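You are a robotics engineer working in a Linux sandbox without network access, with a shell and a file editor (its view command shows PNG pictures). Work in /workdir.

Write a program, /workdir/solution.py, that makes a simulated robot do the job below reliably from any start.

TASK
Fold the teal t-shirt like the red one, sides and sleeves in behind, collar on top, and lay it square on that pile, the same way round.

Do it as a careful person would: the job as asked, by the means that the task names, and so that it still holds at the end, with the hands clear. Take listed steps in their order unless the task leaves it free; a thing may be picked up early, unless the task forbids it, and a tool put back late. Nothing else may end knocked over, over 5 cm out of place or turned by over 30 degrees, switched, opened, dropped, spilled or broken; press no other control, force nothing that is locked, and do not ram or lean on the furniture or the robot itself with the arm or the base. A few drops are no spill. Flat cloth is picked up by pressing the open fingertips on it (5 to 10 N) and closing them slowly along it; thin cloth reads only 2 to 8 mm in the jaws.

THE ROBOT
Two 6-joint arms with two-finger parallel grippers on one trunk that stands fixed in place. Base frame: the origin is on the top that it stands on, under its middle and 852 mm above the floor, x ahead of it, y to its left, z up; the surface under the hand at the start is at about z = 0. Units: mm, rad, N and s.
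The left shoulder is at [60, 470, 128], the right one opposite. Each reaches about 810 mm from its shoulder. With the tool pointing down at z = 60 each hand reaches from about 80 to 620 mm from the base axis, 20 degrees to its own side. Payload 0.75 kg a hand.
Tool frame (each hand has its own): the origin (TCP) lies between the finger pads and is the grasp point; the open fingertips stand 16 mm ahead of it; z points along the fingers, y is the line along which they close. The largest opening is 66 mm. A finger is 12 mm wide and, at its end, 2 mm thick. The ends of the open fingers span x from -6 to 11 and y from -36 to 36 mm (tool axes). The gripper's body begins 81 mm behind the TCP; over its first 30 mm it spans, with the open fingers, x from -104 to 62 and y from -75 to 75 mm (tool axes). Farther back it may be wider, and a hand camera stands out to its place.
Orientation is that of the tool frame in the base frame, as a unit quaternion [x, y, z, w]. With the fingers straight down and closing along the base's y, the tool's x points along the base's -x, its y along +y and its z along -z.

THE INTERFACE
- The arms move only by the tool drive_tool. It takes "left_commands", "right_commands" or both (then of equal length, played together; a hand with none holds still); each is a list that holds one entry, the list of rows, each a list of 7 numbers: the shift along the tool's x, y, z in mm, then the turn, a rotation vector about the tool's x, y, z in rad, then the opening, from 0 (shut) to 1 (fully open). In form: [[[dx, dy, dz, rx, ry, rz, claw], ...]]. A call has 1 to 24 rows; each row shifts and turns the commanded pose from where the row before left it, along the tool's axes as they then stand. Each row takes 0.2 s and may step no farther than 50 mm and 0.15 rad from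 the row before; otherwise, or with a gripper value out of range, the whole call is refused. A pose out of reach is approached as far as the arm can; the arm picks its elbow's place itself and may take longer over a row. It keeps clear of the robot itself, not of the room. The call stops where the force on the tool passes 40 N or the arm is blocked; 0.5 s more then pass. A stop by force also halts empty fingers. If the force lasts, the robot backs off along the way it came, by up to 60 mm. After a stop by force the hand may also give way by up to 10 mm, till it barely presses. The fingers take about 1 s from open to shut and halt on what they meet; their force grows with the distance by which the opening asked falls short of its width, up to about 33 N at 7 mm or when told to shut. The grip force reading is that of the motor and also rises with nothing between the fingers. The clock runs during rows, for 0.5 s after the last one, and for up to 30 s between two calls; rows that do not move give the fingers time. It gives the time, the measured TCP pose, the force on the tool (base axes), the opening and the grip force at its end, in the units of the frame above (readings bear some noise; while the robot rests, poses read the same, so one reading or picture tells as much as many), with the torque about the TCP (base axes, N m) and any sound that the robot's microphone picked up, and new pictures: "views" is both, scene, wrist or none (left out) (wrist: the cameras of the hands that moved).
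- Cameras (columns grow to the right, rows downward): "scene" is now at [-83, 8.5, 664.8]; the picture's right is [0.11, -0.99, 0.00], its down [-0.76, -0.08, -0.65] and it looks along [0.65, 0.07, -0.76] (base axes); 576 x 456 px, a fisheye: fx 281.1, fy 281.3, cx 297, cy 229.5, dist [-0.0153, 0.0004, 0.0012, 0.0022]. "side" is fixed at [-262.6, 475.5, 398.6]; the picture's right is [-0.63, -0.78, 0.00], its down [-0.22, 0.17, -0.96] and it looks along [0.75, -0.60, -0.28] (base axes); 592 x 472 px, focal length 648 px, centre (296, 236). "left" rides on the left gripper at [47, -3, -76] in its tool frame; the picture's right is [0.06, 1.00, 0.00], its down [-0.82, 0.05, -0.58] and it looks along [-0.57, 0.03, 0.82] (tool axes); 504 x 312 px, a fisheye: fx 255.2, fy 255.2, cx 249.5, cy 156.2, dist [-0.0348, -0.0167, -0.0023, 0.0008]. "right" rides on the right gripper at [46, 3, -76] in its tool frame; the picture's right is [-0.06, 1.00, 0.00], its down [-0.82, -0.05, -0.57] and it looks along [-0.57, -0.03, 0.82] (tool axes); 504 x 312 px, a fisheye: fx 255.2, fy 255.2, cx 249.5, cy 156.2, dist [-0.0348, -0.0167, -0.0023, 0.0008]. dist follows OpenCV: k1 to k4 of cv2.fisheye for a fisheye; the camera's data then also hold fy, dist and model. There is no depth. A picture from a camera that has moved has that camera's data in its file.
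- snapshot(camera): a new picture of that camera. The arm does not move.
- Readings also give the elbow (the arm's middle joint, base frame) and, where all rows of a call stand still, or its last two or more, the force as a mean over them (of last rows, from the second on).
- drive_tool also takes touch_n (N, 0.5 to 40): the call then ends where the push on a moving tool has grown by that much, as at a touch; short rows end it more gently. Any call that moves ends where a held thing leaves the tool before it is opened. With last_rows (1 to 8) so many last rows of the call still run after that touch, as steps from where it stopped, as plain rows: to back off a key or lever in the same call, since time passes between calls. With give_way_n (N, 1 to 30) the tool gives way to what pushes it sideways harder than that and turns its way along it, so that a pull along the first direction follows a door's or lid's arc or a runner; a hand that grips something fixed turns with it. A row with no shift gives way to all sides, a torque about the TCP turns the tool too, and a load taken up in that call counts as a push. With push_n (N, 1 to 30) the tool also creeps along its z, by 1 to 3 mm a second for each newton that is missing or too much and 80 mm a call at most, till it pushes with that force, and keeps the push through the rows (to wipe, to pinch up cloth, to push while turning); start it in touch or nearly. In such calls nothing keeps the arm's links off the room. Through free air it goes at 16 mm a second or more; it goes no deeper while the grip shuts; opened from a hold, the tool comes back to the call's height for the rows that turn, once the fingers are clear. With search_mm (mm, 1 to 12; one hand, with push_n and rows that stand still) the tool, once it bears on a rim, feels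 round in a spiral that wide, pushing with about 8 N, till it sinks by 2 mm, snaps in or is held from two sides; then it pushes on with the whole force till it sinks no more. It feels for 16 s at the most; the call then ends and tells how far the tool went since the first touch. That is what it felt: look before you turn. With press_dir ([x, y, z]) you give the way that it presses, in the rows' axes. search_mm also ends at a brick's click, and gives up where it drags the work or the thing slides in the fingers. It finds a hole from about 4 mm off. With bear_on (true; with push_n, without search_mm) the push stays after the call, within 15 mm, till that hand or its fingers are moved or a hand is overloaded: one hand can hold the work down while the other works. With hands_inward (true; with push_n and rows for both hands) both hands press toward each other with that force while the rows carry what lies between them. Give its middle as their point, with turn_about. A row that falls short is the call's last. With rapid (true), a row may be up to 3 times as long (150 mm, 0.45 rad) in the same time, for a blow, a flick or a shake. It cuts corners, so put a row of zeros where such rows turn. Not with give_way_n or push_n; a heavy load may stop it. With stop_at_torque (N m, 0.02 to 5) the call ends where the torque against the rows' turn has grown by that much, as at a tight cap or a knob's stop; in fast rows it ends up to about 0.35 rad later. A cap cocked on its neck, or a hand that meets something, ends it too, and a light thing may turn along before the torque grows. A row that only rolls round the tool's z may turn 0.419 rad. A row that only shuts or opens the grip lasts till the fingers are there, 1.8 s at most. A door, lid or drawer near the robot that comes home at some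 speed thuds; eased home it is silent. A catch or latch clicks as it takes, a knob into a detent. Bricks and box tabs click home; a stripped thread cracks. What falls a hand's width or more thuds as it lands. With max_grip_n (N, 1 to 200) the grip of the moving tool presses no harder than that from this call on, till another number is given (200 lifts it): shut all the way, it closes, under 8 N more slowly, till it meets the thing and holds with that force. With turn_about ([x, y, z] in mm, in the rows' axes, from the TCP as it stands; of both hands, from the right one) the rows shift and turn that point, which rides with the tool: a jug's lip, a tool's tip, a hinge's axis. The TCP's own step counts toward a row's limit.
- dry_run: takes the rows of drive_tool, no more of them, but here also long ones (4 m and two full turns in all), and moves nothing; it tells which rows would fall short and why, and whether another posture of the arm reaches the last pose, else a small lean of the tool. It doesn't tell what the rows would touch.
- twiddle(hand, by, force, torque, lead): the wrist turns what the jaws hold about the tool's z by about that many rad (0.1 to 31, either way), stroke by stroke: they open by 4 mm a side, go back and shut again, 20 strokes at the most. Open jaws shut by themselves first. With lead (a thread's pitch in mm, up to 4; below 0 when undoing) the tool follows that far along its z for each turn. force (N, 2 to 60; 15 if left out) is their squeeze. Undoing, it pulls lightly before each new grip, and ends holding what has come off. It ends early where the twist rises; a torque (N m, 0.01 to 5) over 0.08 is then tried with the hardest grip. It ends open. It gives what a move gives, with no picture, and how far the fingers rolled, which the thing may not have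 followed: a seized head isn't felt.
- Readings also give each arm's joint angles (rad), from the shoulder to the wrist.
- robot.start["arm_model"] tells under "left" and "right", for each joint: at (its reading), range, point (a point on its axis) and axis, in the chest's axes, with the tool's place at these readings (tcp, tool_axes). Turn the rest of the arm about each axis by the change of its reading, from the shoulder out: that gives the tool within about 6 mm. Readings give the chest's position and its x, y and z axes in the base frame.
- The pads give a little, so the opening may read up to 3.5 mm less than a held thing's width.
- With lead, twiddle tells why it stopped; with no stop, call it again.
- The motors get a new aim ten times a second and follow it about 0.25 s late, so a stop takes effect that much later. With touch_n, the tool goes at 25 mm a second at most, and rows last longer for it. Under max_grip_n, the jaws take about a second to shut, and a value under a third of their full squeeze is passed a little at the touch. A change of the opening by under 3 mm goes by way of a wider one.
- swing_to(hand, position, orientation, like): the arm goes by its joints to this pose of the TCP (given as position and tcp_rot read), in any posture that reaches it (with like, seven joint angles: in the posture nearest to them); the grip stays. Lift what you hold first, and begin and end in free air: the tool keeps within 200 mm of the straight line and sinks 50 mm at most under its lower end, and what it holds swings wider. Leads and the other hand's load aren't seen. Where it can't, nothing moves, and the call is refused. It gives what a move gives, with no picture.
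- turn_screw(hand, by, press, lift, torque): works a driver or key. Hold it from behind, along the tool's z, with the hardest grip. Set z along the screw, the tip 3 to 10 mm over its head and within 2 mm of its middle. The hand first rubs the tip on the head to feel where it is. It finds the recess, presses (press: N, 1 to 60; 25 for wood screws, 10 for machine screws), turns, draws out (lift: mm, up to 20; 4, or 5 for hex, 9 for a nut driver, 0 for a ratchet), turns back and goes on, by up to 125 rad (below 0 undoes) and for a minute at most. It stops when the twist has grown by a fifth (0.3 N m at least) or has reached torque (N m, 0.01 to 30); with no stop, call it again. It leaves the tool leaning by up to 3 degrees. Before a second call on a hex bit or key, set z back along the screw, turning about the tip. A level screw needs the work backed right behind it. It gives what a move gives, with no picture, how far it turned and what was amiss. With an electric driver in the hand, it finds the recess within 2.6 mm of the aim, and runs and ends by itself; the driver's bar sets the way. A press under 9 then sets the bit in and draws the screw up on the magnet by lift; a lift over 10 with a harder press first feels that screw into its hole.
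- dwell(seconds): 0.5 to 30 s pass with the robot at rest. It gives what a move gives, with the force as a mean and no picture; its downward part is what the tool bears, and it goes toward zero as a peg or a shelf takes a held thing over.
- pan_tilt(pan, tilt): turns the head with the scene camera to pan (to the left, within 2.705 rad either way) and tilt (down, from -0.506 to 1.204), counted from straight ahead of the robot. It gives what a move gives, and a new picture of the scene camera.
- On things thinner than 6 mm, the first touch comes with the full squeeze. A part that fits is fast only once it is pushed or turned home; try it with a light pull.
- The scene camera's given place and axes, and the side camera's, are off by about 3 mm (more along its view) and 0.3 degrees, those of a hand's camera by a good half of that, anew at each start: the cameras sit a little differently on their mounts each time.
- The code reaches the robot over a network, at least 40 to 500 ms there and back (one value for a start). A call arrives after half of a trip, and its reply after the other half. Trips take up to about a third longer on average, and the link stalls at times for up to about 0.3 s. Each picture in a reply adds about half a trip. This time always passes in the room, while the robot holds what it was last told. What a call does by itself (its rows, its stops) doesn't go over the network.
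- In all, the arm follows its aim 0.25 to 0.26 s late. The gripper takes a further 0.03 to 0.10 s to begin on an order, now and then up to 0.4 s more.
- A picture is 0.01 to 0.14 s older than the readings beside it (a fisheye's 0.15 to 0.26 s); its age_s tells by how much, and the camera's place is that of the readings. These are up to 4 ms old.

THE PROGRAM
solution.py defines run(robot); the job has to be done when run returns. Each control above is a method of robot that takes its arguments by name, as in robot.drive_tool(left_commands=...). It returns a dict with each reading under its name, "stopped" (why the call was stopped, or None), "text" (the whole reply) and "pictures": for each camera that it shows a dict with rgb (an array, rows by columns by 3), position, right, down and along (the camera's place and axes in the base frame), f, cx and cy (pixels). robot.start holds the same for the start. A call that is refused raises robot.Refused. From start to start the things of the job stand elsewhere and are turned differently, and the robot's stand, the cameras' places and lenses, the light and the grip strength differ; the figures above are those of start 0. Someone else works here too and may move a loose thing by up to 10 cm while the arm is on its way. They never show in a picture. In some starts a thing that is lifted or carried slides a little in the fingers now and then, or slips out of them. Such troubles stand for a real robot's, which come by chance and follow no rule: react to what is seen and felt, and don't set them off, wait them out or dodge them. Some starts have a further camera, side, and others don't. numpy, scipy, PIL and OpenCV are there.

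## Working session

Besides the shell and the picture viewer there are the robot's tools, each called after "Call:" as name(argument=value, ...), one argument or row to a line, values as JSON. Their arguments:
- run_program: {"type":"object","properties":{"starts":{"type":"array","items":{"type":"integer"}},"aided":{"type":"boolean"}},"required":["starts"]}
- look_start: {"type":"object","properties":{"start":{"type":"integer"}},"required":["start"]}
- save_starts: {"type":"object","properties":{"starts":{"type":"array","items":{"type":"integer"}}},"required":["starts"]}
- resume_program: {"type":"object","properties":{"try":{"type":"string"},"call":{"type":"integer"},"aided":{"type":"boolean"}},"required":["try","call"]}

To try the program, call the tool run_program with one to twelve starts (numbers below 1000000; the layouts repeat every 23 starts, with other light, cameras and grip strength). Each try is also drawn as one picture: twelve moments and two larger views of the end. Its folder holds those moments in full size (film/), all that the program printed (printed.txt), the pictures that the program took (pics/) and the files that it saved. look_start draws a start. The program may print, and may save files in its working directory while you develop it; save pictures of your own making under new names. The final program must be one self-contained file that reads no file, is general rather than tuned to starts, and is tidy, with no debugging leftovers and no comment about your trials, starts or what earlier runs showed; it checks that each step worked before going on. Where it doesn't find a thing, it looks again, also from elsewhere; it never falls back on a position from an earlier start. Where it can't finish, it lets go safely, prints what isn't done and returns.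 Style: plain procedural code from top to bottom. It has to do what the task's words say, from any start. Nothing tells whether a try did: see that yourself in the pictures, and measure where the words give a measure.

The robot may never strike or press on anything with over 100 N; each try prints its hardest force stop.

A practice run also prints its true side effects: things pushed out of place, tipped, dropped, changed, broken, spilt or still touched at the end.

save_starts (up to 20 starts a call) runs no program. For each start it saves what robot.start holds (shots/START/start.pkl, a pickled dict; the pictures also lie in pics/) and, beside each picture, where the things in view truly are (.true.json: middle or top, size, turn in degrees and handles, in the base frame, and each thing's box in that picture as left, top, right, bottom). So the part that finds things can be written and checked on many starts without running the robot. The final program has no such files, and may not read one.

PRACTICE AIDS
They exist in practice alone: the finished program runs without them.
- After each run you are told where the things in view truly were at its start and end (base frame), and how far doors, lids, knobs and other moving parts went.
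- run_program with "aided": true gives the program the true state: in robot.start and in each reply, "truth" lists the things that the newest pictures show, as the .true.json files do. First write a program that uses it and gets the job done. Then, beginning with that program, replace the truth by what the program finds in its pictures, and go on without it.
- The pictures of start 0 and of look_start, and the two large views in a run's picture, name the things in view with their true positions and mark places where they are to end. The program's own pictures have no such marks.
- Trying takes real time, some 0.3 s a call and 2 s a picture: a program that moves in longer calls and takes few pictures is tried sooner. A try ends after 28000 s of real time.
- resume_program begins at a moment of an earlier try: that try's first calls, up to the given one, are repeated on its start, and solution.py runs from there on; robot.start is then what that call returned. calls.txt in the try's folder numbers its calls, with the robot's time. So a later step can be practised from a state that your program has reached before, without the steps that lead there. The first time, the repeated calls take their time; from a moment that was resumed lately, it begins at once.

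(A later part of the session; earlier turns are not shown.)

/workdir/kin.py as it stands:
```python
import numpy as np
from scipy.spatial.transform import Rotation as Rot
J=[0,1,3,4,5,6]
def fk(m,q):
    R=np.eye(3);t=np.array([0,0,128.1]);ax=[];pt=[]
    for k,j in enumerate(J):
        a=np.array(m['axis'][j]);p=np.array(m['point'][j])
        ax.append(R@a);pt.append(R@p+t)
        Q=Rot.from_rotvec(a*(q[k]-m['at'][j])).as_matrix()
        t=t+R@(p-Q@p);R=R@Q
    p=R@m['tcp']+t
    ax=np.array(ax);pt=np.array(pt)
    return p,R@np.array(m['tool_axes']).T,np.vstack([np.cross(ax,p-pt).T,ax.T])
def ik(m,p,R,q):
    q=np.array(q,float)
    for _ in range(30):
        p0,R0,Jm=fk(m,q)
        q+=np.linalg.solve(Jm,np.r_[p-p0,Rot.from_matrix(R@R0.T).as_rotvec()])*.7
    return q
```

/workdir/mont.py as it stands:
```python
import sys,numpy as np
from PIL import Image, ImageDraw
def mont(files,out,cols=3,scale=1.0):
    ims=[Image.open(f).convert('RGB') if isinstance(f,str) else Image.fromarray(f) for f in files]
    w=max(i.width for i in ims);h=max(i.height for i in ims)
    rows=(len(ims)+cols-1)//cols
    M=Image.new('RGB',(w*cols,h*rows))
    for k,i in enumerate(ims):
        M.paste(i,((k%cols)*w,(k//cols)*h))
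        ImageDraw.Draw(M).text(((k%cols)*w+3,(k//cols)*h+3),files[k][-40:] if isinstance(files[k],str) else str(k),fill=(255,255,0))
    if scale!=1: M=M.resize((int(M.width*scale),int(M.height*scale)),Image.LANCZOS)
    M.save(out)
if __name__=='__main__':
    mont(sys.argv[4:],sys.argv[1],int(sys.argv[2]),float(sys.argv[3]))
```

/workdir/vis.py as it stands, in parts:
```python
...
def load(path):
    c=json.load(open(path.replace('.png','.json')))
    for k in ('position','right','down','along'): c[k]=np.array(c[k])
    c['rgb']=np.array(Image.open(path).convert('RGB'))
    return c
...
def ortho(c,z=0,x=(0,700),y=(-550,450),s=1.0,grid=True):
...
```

View /workdir/m2.png

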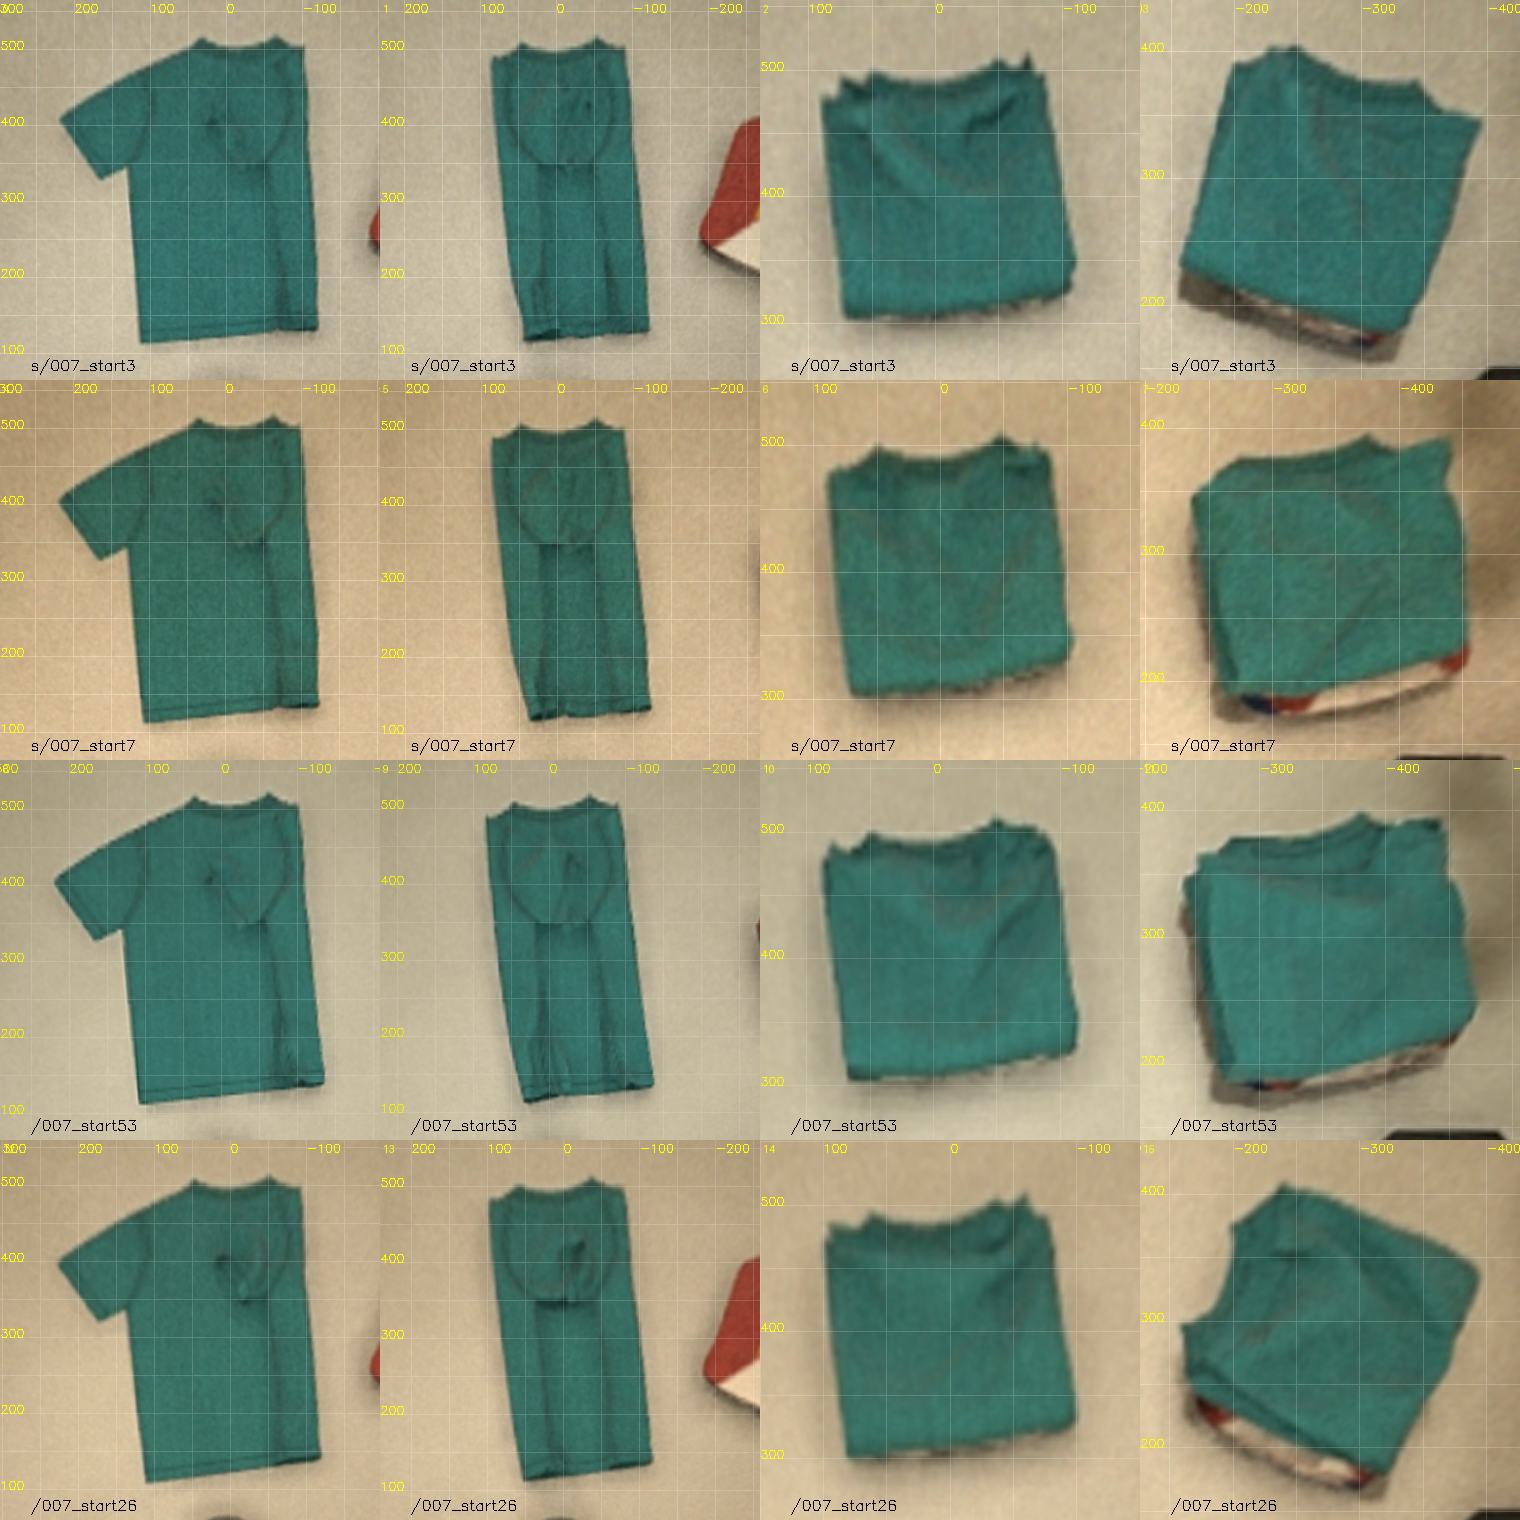

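View /workdir/m1.png

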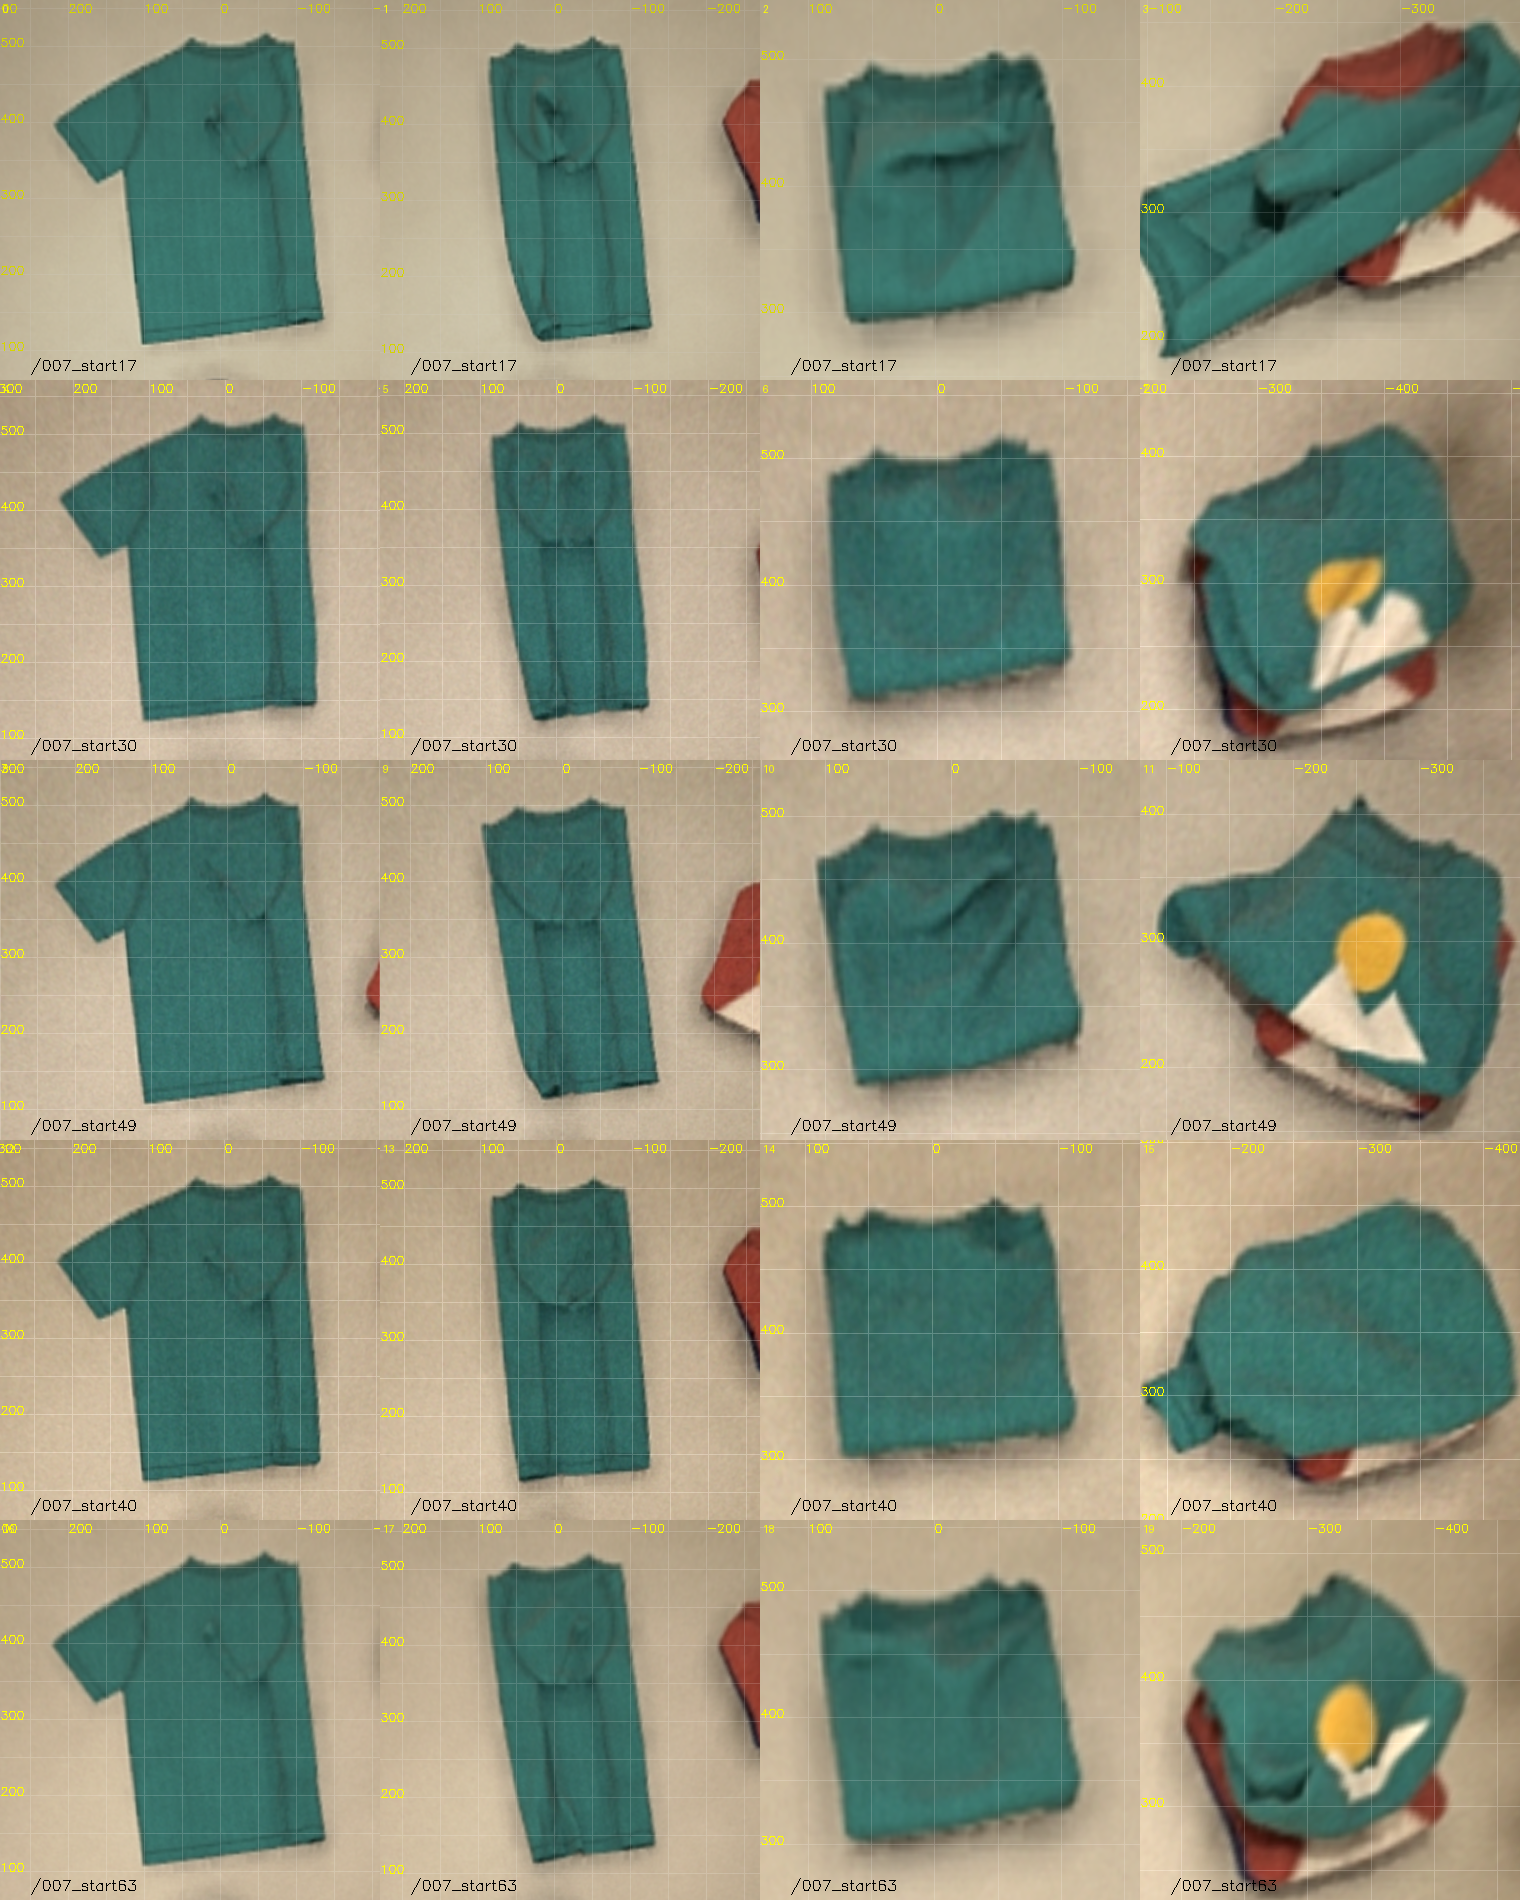

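```bash
cd /workdir && cut -c1-190 runs/007_start49/log.txt | grep -v TRUTH | head -70
```

```text
VAR ((-1, 1), 1, 300, 40)
4 calibrate/look | l [300 400 230] e[ 3 -2 -1] F[ 9 -3  3] w39.7 | r [ 300 -400  230] e[ 3  2 -1] F[11  4  5] w39.4 
8 run/calibrate | l [309 310 220] e[-2  2  1] F[-7  4 -7] w65.9 | r [230  50 150] e[ 1 -2  1] F[ -8 -27  -9] w63.5 
11 run/calibrate | l [379 280 120] e[-4  0  2] F[-9  5 -2] w65.9 | r [319 -10 170] e[ -1   2 -15] F[ 3  8 -3] w63.5 
16 run/calibrate | l [199 250 130] e[ 2 -1 -2] F[ 6 -8 -1] w65.9 | r [ 219 -110  140] e[ 1  1 -5] F[ 7 16  3] w63.5 
21 run/calibrate | l [319  30 170] e[0 1 4] F[-9 14 -5] w65.9 | r [ 369 -250  160] e[-2 -1  0] F[-12  -7  -5] w63.5 
25 run/calibrate | l [230 -40 150] e[2 3 2] F[-7 20 -6] w65.9 | r [ 309 -300  240] e[ 1  2 -4] F[8 7 2] w63.5 
left [ 0.2  0.3 -0.8 -2.4  0.3  2.2] [-5.2  0.6 -4.8] 0.31445146664129325
right [ 0.2 -0.1 -0.6 -0.1  3.5  0.4] [ 8.1  7.7 -1.8] 0.25538295463857186
29 run/look | l [300 400 230] e[ 2 -1 -3] F[ 8 -3  2] w40.2 | r [ 300 -400  230] e[ 0  1 -3] F[11  4  7] w40.2 
{'hem': array([111.77, 129.68]), 'up': array([ 1. , -0.1]), 'length': 390.91032060137616, 'span': 466.84781517342265, 'lopsided': 1.0040085412818356, 'width': 296.7879384705052, 'cuff': 294.
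SAVED s0 at 29.3
33 side_fold/pinch | r [ 366 -115   90] e[ 0 -2  3] F[-11 -14  -3] w34.3 | l [120 -15  90] e[3 2 2] F[-2 16 -3] w34.6 
34 side_fold/pinch | r [ 366 -115   23] e[2 1 8] F[3 3 6] w34.3 | l [120 -15  23] e[2 0 5] F[ 1 -2  4] w34.6 
36 side_fold/pinch | r [ 366 -115   -2] e[1 1 6] F[ 6  7 16] w33.5 | l [120 -15  -2] e[2 2 2] F[  2 -10  14] w35.1 
38 side_fold/pinch | r [ 367 -100   -2] e[ 0 -3  6] F[ -9 -14  12] w2.4 | l [121   0  -6] e[ 1 -4  6] F[  1 -16  14] w3.8 
43 run/side_fold | r [387 104  17] e[ 1 -1  3] F[-2 -4  3] w2.4 | l [128  68  11] e[ 0 -1 -1] F[ 3 -8 -2] w2.2 
46 run/side_fold | r [391 144  80] e[  0  -3 -24] F[17 32  0] w24.3 | l [132 108  80] e[ 0  4 -8] F[-1 -1 -8] w24.3 
50 run/look | l [300 400 230] e[-2  1  1] F[-6  1 -6] w39.7 | r [ 300 -400  230] e[ 1  2 -2] F[10  4  6] w40.2 
bring 154.23066674828726 {'hem': array([130., -40.]), 'up': array([1. , 0.1])} (0.0, 5.52593806011933)
54 run/bring | l [156  49  30] e[3 0 7] F[ 0 -2  5] w44.6 | r [405  29  30] e[-1 -1  3] F[-14 -21  -1] w44.8 
56 run/bring | l [156  49   0] e[3 1 4] F[ 0 -2  6] w44.6 | r [405  29   0] e[ 0 -1  7] F[ -8 -10   7] w44.8 
59 run/bring | l [191 -99  -1] e[2 1 4] F[0 0 9] w44.6 | r [440 -74   2] e[-4  9  4] F[13 19 11] w44.6 
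61 run/bring | l [191 -99  60] e[  0   3 -21] F[  4 -21  -2] w44.6 | r [440 -74  60] e[ -4  -1 -21] F[-2 -1 -8] w44.8 
65 run/look | l [300 400 230] e[-1  1 -6] F[ 1 -1 -7] w39.7 | r [ 300 -400  230] e[ 2  1 -2] F[11  4  4] w39.7 
[126.09 -37.9 ] [0.99 0.11]
SAVED s1 at 65.0
69 side_fold/pinch | l [376 208  90] e[-2  3  2] F[-9  8  0] w34.6 | r [132 106  90] e[ 1 -2  2] F[ -3 -31  -6] w34.6 
70 side_fold/pinch | l [376 208  23] e[ 1 -1  6] F[ 1 -2  5] w34.6 | r [132 106  23] e[2 2 6] F[1 8 6] w34.6 
71 side_fold/pinch | l [376 208  -2] e[0 0 1] F[ 2 -2  8] w34.6 | r [132 106  -2] e[2 1 6] F[ 1 21 17] w35.4 
73 side_fold/pinch | l [378 193  -7] e[1 2 5] F[-9 11 12] w2.7 | r [133  91  -2] e[1 4 5] F[ 3 25 15] w3.5 
78 run/side_fold | l [400  -3  17] e[0 1 3] F[-9 13  2] w2.7 | r [141  25  11] e[-1  1 -4] F[ 2 14 -1] w1.9 
81 run/side_fold | l [405 -43  80] e[  1   3 -23] F[ 12 -17   0] w24.0 | r [146 -15  80] e[ -1  -3 -12] F[-1 -2 -9] w23.8 
85 run/look | l [300 400 230] e[ 1 -1 -3] F[10 -5  3] w40.0 | r [ 300 -400  230] e[-4  0 -1] F[-9  0 -9] w39.7 
{'hem': array([124.74, -37.91]), 'up': array([0.99, 0.14]), 'widths': array([173.56, 177.41, 179.39, 180.38, 180.01, 180.75, 181.62, 181.37,
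       183.97, 183.72, 185.72]), 'length': 378.3961737847551, 'neck': 369.53017673514177}
SAVED s2 at 84.9
89 half_fold/pinch | l [123  19  90] e[1 4 0] F[ 0 11  1] w35.6 | r [ 141 -102   90] e[1 1 5] F[2 0 6] w35.9 
90 half_fold/pinch | l [123  19  30] e[ 2 -1  6] F[ 1 -2  5] w35.6 | r [ 141 -102   30] e[1 3 8] F[2 2 6] w35.9 
92 half_fold/pinch | l [123  19  -2] e[1 2 5] F[ 0  1 15] w35.6 | r [ 141 -102   -2] e[ 2  4 10] F[ 2 -2 13] w35.4 
94 half_fold/pinch | l [139  21  -3] e[-3 -1  7] F[-4  5 14] w3.5 | r [157 -99   2] e[-2  0  6] F[-9 -9 10] w3.8 
99 run/half_fold | l [449  66  25] e[-2  0  4] F[-3  2  4] w1.9 | r [466 -54  25] e[-4 -1  4] F[-15 -10   2] w3.5 
102 run/half_fold | l [483  71  90] e[ -2   2 -22] F[ 0 -1 -8] w24.3 | r [501 -49  90] e[ -4  -1 -18] F[-5 -2 -8] w23.5 
105 run/look | l [300 400 230] e[ 2  0 -3] F[10 -4  2] w40.5 | r [ 300 -400  230] e[ 3  1 -1] F[11  4  5] w39.7 
SAVED s3 at 105.4
packet [183.68 181.62 183.15 179.75 184.33 182.98 181.37 184.41 184.33 184.91
 186.31] 197.01426159829578
109 carry/pinch | r [308  68  90] e[ 0 -2  3] F[-13 -29  -7] w53.7 
110 carry/pinch | r [308  68  43] e[ 0 -2  6] F[ -4 -12   1] w53.7 
112 carry/pinch | r [308  68  -2] e[ 1  0 10] F[ 9 20 19] w53.7 
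115 carry/pinch | r [327  54   2] e[-3  4  7] F[ 4 13 14] w6.5 
119 run/carry | r [317  -6 281] e[  2   3 -19] F[ -1  -1 -10] w5.9 
124 run/carry | r [ 411 -226  281] e[ 4  4 -9] F[17 11  9] w5.1 
128 run/carry | r [ 246 -295  144] e[1 0 0] F[10  7  5] w5.1 
131 run/carry | r [ 198 -314   45] e[4 2 7] F[ 3  0 11] w5.1 
134 run/carry | r [ 166 -328  120] e[-2 -3 -5] F[  2  -1 -10] w29.7 
138 run/look | l [300 400 230] e[ 0  1 -2] F[4 0 1] w40.5 | r [ 300 -400  230] e[-3 -1  0] F[-8 -1 -8] w40.2 
SAVED s4 at 138.4
```

```bash
cd /workdir && cat > an3.py <<'E'
import pickle,glob,numpy as np
import matplotlib; matplotlib.use('Agg')
E
python3 an3.py; cat fake.py; cat vis.py; python3 - <<'E'
import pickle
s=pickle.load(open('/workdir/shots/0/start.pkl','rb'))
print(s['arm_model']['right'])
print([k for k in s])
E
tail -n 5 runs/007_start2/log.txt | cut -c1-400
```

```text
"""Offline stand-in for the robot: perfect tracking, replays pictures. Catches code errors and joint-limit breaches."""
import pickle,sys,runpy,numpy as np,os
from scipy.spatial.transform import Rotation as Rot
import kin
class Robot:
    class Refused(Exception): pass
    def __init__(s,n):
        s.start=pickle.load(open(f'/workdir/shots/{n}/start.pkl','rb'));s.r=dict(s.start);s.t=0
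    def drive_tool(s,views='none',**kw):
        r=dict(s.r)
        for h in ('left','right'):
            if h+'_commands' not in kw: continue
            p=np.array(r[h+'_position']);R=Rot.from_quat(r[h+'_tcp_rot']);q=np.array(r[h+'_joint angles']);m=s.start['arm_model'][h]
            for row in kw[h+'_commands'][0]:
                assert np.linalg.norm(row[:3])<=50 and np.linalg.norm(row[3:6])<=.15,row
                p=p+R.apply(row[:3]);R=R*Rot.from_rotvec(row[3:6])
            n=len(kw[h+'_commands'][0])
            q[kin.J]=s.arms[h]['angles']
            r.update({h+'_position':p,h+'_tcp_rot':R.as_quat(),h+'_width':max(4,row[6]*66)})
            q[kin.J]=kin.ik(m,p,R.as_matrix(),s.G['_last'][h]);r[h+'_joint angles']=q
            rg=np.array(m['range'])
            if (q<rg[:,0]-1e-6).any() or (q>rg[:,1]+1e-6).any(): print('LIMIT',h,p,q)
        s.t+=n*.2+.7;r['clock']=s.t;s.r=r;return r
    def pan_tilt(s,**k): return s.r
    def snapshot(s,**k): return s.r
if __name__=='__main__':
    os.makedirs('/tmp/f',exist_ok=True);os.chdir('/tmp/f');open('log.txt','w')
    G={};exec(compile(open('/workdir/solution.py').read(),'/workdir/solution.py','exec'),G)
    rf=G['rows_for'];G['_last']={}
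    def rows_for(h,p):
        o=rf(h,p);G['_last'][h]=o[1]['angles'];return o
    G['rows_for']=rows_for;G['fit_offsets']=lambda *a:(np.zeros(9),0.2)
    rb=Robot(int(sys.argv[1]));rb.arms=G['arms'];rb.G=G;G['run'](rb);print('time',rb.t)
import numpy as np, cv2, json, pickle
from PIL import Image
def load(path):
    c=json.load(open(path.replace('.png','.json')))
    for k in ('position','right','down','along'): c[k]=np.array(c[k])
    c['rgb']=np.array(Image.open(path).convert('RGB'))
    return c
def project(c,P):
    d=np.asarray(P,float)-c['position']
    x,y,z=d@c['right'],d@c['down'],d@c['along']
    if c.get('model')=='fisheye':
        r=np.hypot(x,y)+1e-9; t=np.arctan2(r,z); k=c['dist']
        td=t*(1+k[0]*t**2+k[1]*t**4+k[2]*t**6+k[3]*t**8)
        return np.stack([c['cx']+c['f']*td*x/r,c['cy']+c['fy']*td*y/r],-1)
    return np.stack([c['cx']+c['f']*x/z,c['cy']+c['f']*y/z],-1)
def ortho(c,z=0,x=(0,700),y=(-550,450),s=1.0,grid=True):
    X,Y=np.meshgrid(np.arange(x[1],x[0],-1/s),np.arange(y[1],y[0],-1/s),indexing='ij')
    uv=project(c,np.stack([X,Y,np.full_like(X,z)],-1)).astype(np.float32)
    im=cv2.remap(c['rgb'],uv[...,0],uv[...,1],cv2.INTER_CUBIC)
    if grid:
        o=im.copy()
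        for gx in range(-1000,1000,50):
            cv2.line(o,(0,int((x[1]-gx)*s)),(im.shape[1],int((x[1]-gx)*s)),(255,255,255),1)
            cv2.line(o,(int((y[1]-gx)*s),0),(int((y[1]-gx)*s),im.shape[0]),(255,255,255),1)
        im=cv2.addWeighted(im,.85,o,.15,0)
        for gx in range(-1000,1000,100):
            cv2.putText(im,str(gx),(0,int((x[1]-gx)*s)),0,.4,(255,255,0))
            cv2.putText(im,str(gx),(int((y[1]-gx)*s),12),0,.4,(255,255,0))
    return im
def rays(c,uv):
    uv=np.asarray(uv,float)
    x=(uv[...,0]-c['cx'])/c['f'];y=(uv[...,1]-c['cy'])/c.get('fy',c['f'])
    if c.get('model')=='fisheye':
        td=np.hypot(x,y)+1e-9;t=td.copy();k=c['dist']
        for _ in range(12): t=td/(1+k[0]*t**2+k[1]*t**4+k[2]*t**6+k[3]*t**8)
        x,y,z=x/td*np.sin(t),y/td*np.sin(t),np.cos(t)
    else: z=np.ones_like(x)
    return x[...,None]*c['right']+y[...,None]*c['down']+z[...,None]*c['along']
{'at': [0.95452, 0.54542, 0.0, 0.8491, 0.00349, 1.75999, 0.95347], 'range': [[-3.05433, 3.05433], [-1.81514, 1.22173], [0.0, 0.0], [0.03491, 3.10669], [-3.05433, 3.05433], [-1.8326, 2.19911], [-3.05433, 3.05433]], 'point': [[60.0, -470.0, -48.0], [60.0, -470.0, 0.0], [60.0, -470.0, 0.0], [179.4, -301.4, 225.6], [293.2, -140.7, 260.7], [350.1, -60.4, 278.2], [349.0, -61.3, 173.5]], 'axis': [[0.0, 0.0, 1.0], [-0.8161, 0.5779, 0.0], [0.0, 0.0, 0.0], [-0.8161, 0.5779, 0.0], [0.569, 0.8034, 0.1754], [-0.8164, 0.5774, 0.0035], [-0.0103, -0.0086, -0.9999]], 'slides': [False, False, False, False, False, False, False], 'tcp': [348.1, -62.1, 78.5], 'tool_axes': [[-1.0, -0.0009, 0.0095], [-0.0009, 1.0, -0.0086], [-0.0095, -0.0086, -0.9999]]}
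['stopped', 'text', 'clock', 'left_position', 'left_tcp_rot', 'left_contact_force', 'left_ft_torque', 'left_width', 'left_grip_force', 'left_joint angles', 'left_elbow', 'right_position', 'right_tcp_rot', 'right_contact_force', 'right_ft_torque', 'right_width', 'right_grip_force', 'right_joint angles', 'right_elbow', 'chest position', 'chest axes', 'head pan, tilt', 'pictures', 'arm_model']
35 side_fold/pinch | r [481 -75  23] e[ 2  1 10] F[5 3 5] w33.5 | l [210 -37  23] e[ 1 -1  8] F[ 1 -4  5] w33.8 
37 side_fold/pinch | r [481 -75  -2] e[2 0 3] F[ 7  6 12] w33.2 | l [210 -37  -2] e[0 1 5] F[  3 -12  18] w34.5 
39 side_fold/pinch | r [478 -60  -5] e[ 4 -2  6] F[-20 -21   8] w2.5 | l [207 -22  -3] e[ 3 -5  7] F[  3 -10  14] w2.5 
44 run/side_fold | r [445 152  17] e[ 3 -1  3] F[ 7 10  4] w2.0 | l [196  48  11] e[ 0 -1 -3] F[  5 -10  -4] w2.0 
47 run/side_fold | r [439 191  80] e[  3  -4 -29] F[4 6 3] w23.8 | l [190  87  80] e[ 1  2 -9] F[ 1 -1  5] w24.2 stopped in row 11 (right hand): the force on the tool passed its limit at 40 N (the readings are from after the stop); the commanded pose is now the measured oneTraceback (most recent call last):
  File "/workdir/an3.py", line 2, in <module>
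    import matplotlib; matplotlib.use('Agg')
    ^^^^^^^^^^^^^^^^^
ModuleNotFoundError: No module named 'matplotlib'
```

```bash
cd /workdir && cat > an3.py <<'E'
import pickle,glob,numpy as np
np.set_printoptions(precision=2,suppress=True,linewidth=170)
for f in ['runs/007_start49','runs/007_start17']:
  L=pickle.load(open(f+'/devlog.pkl','rb'))
  for h in ('right',):
    prev=None
    for r in L:
        if h not in r: continue
        c,m,p=r[h]
        if prev is not None: print(r['tag'][-14:].ljust(14),'q',c,'dq',c-prev,'err deg',np.degrees(m-c).round(1),p[7])
        prev=c
  break
E
python3 an3.py
```

```text
run/calibrate  q [ 1.26  0.77  0.59 -0.    1.76 -0.74] dq [ 0.97  1.12 -1.28 -0.    0.14 -0.23] err deg [-0.1 -0.9  1.4 -0.1 -0.8  0.2] 0.0
run/calibrate  q [1.06 0.69 0.66 0.   1.79 0.16] dq [-0.2  -0.08  0.07  0.    0.03  0.9 ] err deg [ 0.3  1.6  0.2 -0.2 -0.2 -0.3] 0.0
run/calibrate  q [ 1.16  0.14  1.64 -0.    1.37 -1.04] dq [ 0.1  -0.55  0.97 -0.   -0.42 -1.2 ] err deg [-0.   1.1 -0.4 -0.1  0.3  0.6] 0.0
run/calibrate  q [ 0.62  0.08  1.64 -0.    1.42 -0.68] dq [-0.54 -0.06  0.01  0.    0.05  0.36] err deg [-0.1 -0.5  0.6  0.2 -0.3 -0.2] 0.0
run/calibrate  q [ 0.6  -0.18  1.68 -0.    1.64 -0.97] dq [-0.02 -0.27  0.04 -0.    0.23 -0.29] err deg [-0.2  0.5  0.2  0.6 -0.6  0.2] 0.0
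run/look       q [ 0.26 -0.38  1.9   0.    1.57 -0.54] dq [-0.34 -0.2   0.22  0.   -0.07  0.43] err deg [-0.5  0.3  0.3  0.8 -0.  -1. ] 0.0
ide_fold/pinch q [0.85 0.39 1.45 0.   1.25 0.95] dq [ 0.59  0.77 -0.45  0.   -0.32  1.49] err deg [-0.3 -0.8  0.6  0.1 -0.2 -0.4] 0.0
ide_fold/pinch q [0.85 0.47 1.56 0.   1.07 0.95] dq [ 0.    0.08  0.11  0.   -0.19 -0.  ] err deg [-0.1 -0.7 -0.5  0.   0.4 -0.4] 0.0
ide_fold/pinch q [0.85 0.51 1.59 0.   1.   0.95] dq [-0.    0.04  0.03  0.   -0.07 -0.  ] err deg [-0.1 -0.7  0.1  0.  -0.  -0.3] 6.0
ide_fold/pinch q [0.87 0.54 1.53 0.   1.03 0.96] dq [ 0.02  0.04 -0.06 -0.    0.03  0.02] err deg [-0.3 -1.   0.6  0.2  0.  -0.2] 7.0
run/side_fold  q [1.05 1.02 0.59 0.   1.18 1.14] dq [ 0.18  0.48 -0.94  0.    0.15  0.18] err deg [-0.  -0.1 -0.2 -0.3  0.4  0. ] 0.0
run/side_fold  q [ 1.08  0.93  0.62 -0.    1.    1.17] dq [ 0.03 -0.09  0.03 -0.01 -0.18  0.03] err deg [-0.   2.  -0.2 -0.1  0.3  0.1] 0.0
run/look       q [ 0.26 -0.38  1.9   0.    1.57 -0.54] dq [-0.81 -1.32  1.28  0.01  0.58 -1.71] err deg [-0.5  0.1  0.4  1.  -0.6 -0.4] 0.0
run/bring      q [ 0.95  0.98  0.59  0.04  1.45 -0.54] dq [ 0.69  1.37 -1.31  0.04 -0.13  0.  ] err deg [-0.2 -0.8  0.9  0.4 -0.1 -0. ] 0.0
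run/bring      q [ 0.96  1.04  0.59  0.03  1.42 -0.54] dq [ 0.01  0.05 -0.   -0.02 -0.02  0.01] err deg [-0.1 -0.9  0.5 -0.   0.2 -0.1] 3.0
run/bring      q [ 0.81  0.77  1.1   0.    1.23 -0.87] dq [-0.15 -0.27  0.51 -0.03 -0.2  -0.33] err deg [ 0.6  0.3 -1.4  0.9  0.7  0.2] 3.0
run/bring      q [ 0.81  0.72  1.    0.    1.38 -0.87] dq [ 0.   -0.05 -0.1   0.    0.15 -0.  ] err deg [ 0.2  2.1  0.2  0.2 -0.1 -0. ] 0.0
run/look       q [ 0.26 -0.38  1.9   0.    1.57 -0.54] dq [-0.54 -1.1   0.91  0.    0.19  0.33] err deg [-0.7  0.4  0.   0.8 -0.4 -0.6] 0.0
ide_fold/pinch q [1.45 0.87 0.61 0.   1.58 1.33] dq [ 1.19  1.25 -1.29  0.    0.01  1.87] err deg [ 0.2 -0.6  0.8 -0.7 -0.2 -0.1] 0.0
ide_fold/pinch q [1.45 0.91 0.75 0.   1.43 1.33] dq [ 0.    0.04  0.15 -0.   -0.16 -0.  ] err deg [ 0.1 -0.2 -0.8 -0.6  0.5 -0. ] 0.0
ide_fold/pinch q [1.45 0.93 0.8  0.   1.36 1.33] dq [-0.    0.02  0.05  0.   -0.07 -0.  ] err deg [ 0.1 -0.2 -0.7 -0.6  0.8 -0. ] 6.0
ide_fold/pinch q [1.45 0.85 0.95 0.   1.29 1.33] dq [-0.01 -0.08  0.14  0.   -0.07 -0.01] err deg [ 0.2  0.2 -1.4 -0.6  0.6  0.3] 7.0
run/side_fold  q [1.33 0.34 1.98 0.65 0.27 0.64] dq [-0.12 -0.52  1.03  0.65 -1.02 -0.68] err deg [ 0.4  0.6 -0.5 -2.2 -0.2  2. ] 0.0
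run/side_fold  q [1.29 0.09 2.06 0.48 0.43 0.8 ] dq [-0.04 -0.24  0.07 -0.17  0.16  0.16] err deg [ 0.3  1.2  0.6 -0.9 -0.5  0.3] 0.0
run/look       q [ 0.26 -0.38  1.9   0.    1.57 -0.54] dq [-1.03 -0.48 -0.15 -0.48  1.15 -1.34] err deg [-0.6 -1.   0.9  0.8 -0.4 -0.5] 0.0
alf_fold/pinch q [ 1.21 -0.17  2.33  0.57  0.47 -0.93] dq [ 0.95  0.21  0.43  0.57 -1.11 -0.39] err deg [ 0.2 -0.8 -0.1 -1.1 -0.2  1.1] 0.0
alf_fold/pinch q [ 1.21 -0.02  2.42  0.92  0.29 -1.32] dq [-0.    0.15  0.09  0.35 -0.18 -0.39] err deg [ 0.2 -1.  -0.5 -1.5  0.   1.1] 0.0
alf_fold/pinch q [ 1.21  0.08  2.45  1.28  0.22 -1.7 ] dq [-0.    0.1   0.03  0.36 -0.06 -0.38] err deg [ 0.2 -1.5 -0.3 -0.9 -0.4  0.2] 6.0
alf_fold/pinch q [ 1.16  0.09  2.42  1.19  0.26 -1.65] dq [-0.05  0.01 -0.03 -0.09  0.04  0.05] err deg [ 0.6 -1.4  0.7  1.1 -0.6 -1.4] 7.0
run/half_fold  q [ 0.61  0.67  1.33  0.66  0.91 -1.45] dq [-0.55  0.58 -1.08 -0.53  0.65  0.2 ] err deg [ 0.  -0.7  0.7  0.4  0.4 -0.2] 0.0
run/half_fold  q [ 0.58  0.71  1.02  0.58  1.14 -1.3 ] dq [-0.03  0.05 -0.31 -0.08  0.23  0.15] err deg [ 0.1  1.4  0.9  0.2 -0.2 -0.3] 0.0
run/look       q [ 0.26 -0.38  1.9   0.    1.57 -0.54] dq [-0.31 -1.1   0.88 -0.58  0.43  0.76] err deg [-0.8  0.6 -0.4  0.9 -0.2 -0.9] 0.0
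carry/pinch    q [1.14 0.88 0.6  0.   1.54 0.19] dq [ 0.88  1.26 -1.3   0.   -0.04  0.73] err deg [ 0.  -0.9  1.1 -0.2 -0.3 -0. ] 0.0
carry/pinch    q [1.14 0.96 0.6  0.   1.52 0.19] dq [ 0.    0.08 -0.   -0.   -0.02  0.  ] err deg [ 0.  -1.1  1.1 -0.3 -0.2 -0. ] 0.0
carry/pinch    q [1.14 1.   0.66 0.   1.43 0.19] dq [ 0.    0.04  0.07 -0.   -0.09 -0.  ] err deg [ 0.  -1.2  0.5 -0.3  0.   0.1] 6.0
carry/pinch    q [1.1  0.97 0.71 0.   1.41 0.15] dq [-0.04 -0.03  0.05 -0.   -0.02 -0.04] err deg [ 0.4 -0.7  0.1 -0.  -0.3 -0.1] 7.0
run/carry      q [1.07 0.53 0.58 0.   1.74 0.11] dq [-0.03 -0.44 -0.13  0.    0.33 -0.03] err deg [ 0.   1.6  0.8 -0.2 -0.2 -0. ] 0.0
run/carry      q [0.59 0.25 1.01 0.   1.83 1.77] dq [-0.47 -0.28  0.43  0.    0.09  1.66] err deg [-0.2  1.3 -0.   0.6 -0.5 -1. ] 0.0
run/carry      q [ 0.75 -0.35  2.17  0.    1.28  1.92] dq [ 0.15 -0.6   1.15 -0.   -0.55  0.15] err deg [-0.3  0.4 -0.4  0.1  0.3 -0.7] 0.0
run/carry      q [ 0.84 -0.37  2.54  0.    0.92  2.01] dq [ 0.09 -0.02  0.38  0.   -0.36  0.09] err deg [-0.4 -1.2 -0.5 -0.1  0.3 -1. ] 0.0
run/carry      q [ 0.93 -0.62  2.44  0.    1.28  2.1 ] dq [ 0.09 -0.25 -0.11 -0.    0.36  0.09] err deg [-0.4 -0.2  1.1  0.2 -0.6 -0.7] 0.0
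run/look       q [ 0.26 -0.38  1.9   0.    1.57 -0.54] dq [-0.67  0.24 -0.53 -0.    0.3  -2.65] err deg [-0.9 -0.8  0.7  0.8 -0.2 -0.7] 0.0
```

```bash
cd /workdir && ls runs/007_start49/pics runs/007_start17/pics runs/007_start7/pics | grep -E "side.png|:|0(3|4)._(left|right).png" | tr '\n' ' '; python3 - <<'E'
import pickle,numpy as np,cv2
from mont import mont
from vis import *
ims=[]
for s in (49,17,7,53):
    c=pickle.load(open(f'runs/007_start{s}/s2.pkl','rb'))[1]['scene']
    im=ortho(c,7,x=(90,260),y=(-150,100),s=3,grid=False)
    ims.append(np.clip(im*2.0-40,0,255).astype(np.uint8))
mont(ims,'m1.png',2)
E
```

```text
runs/007_start17/pics: 000_side.png 037_side.png 043_left.png 043_right.png 047_side.png 055_side.png 057_side.png 059_side.png 064_side.png runs/007_start49/pics: 000_side.png 035_side.png 041_left.png 041_right.png 045_side.png 053_side.png 055_side.png 058_side.png 062_side.png runs/007_start7/pics: 000_side.png 036_side.png 042_left.png 042_right.png 046_side.png 056_side.png 058_side.png 060_side.png 064_side.png 
```

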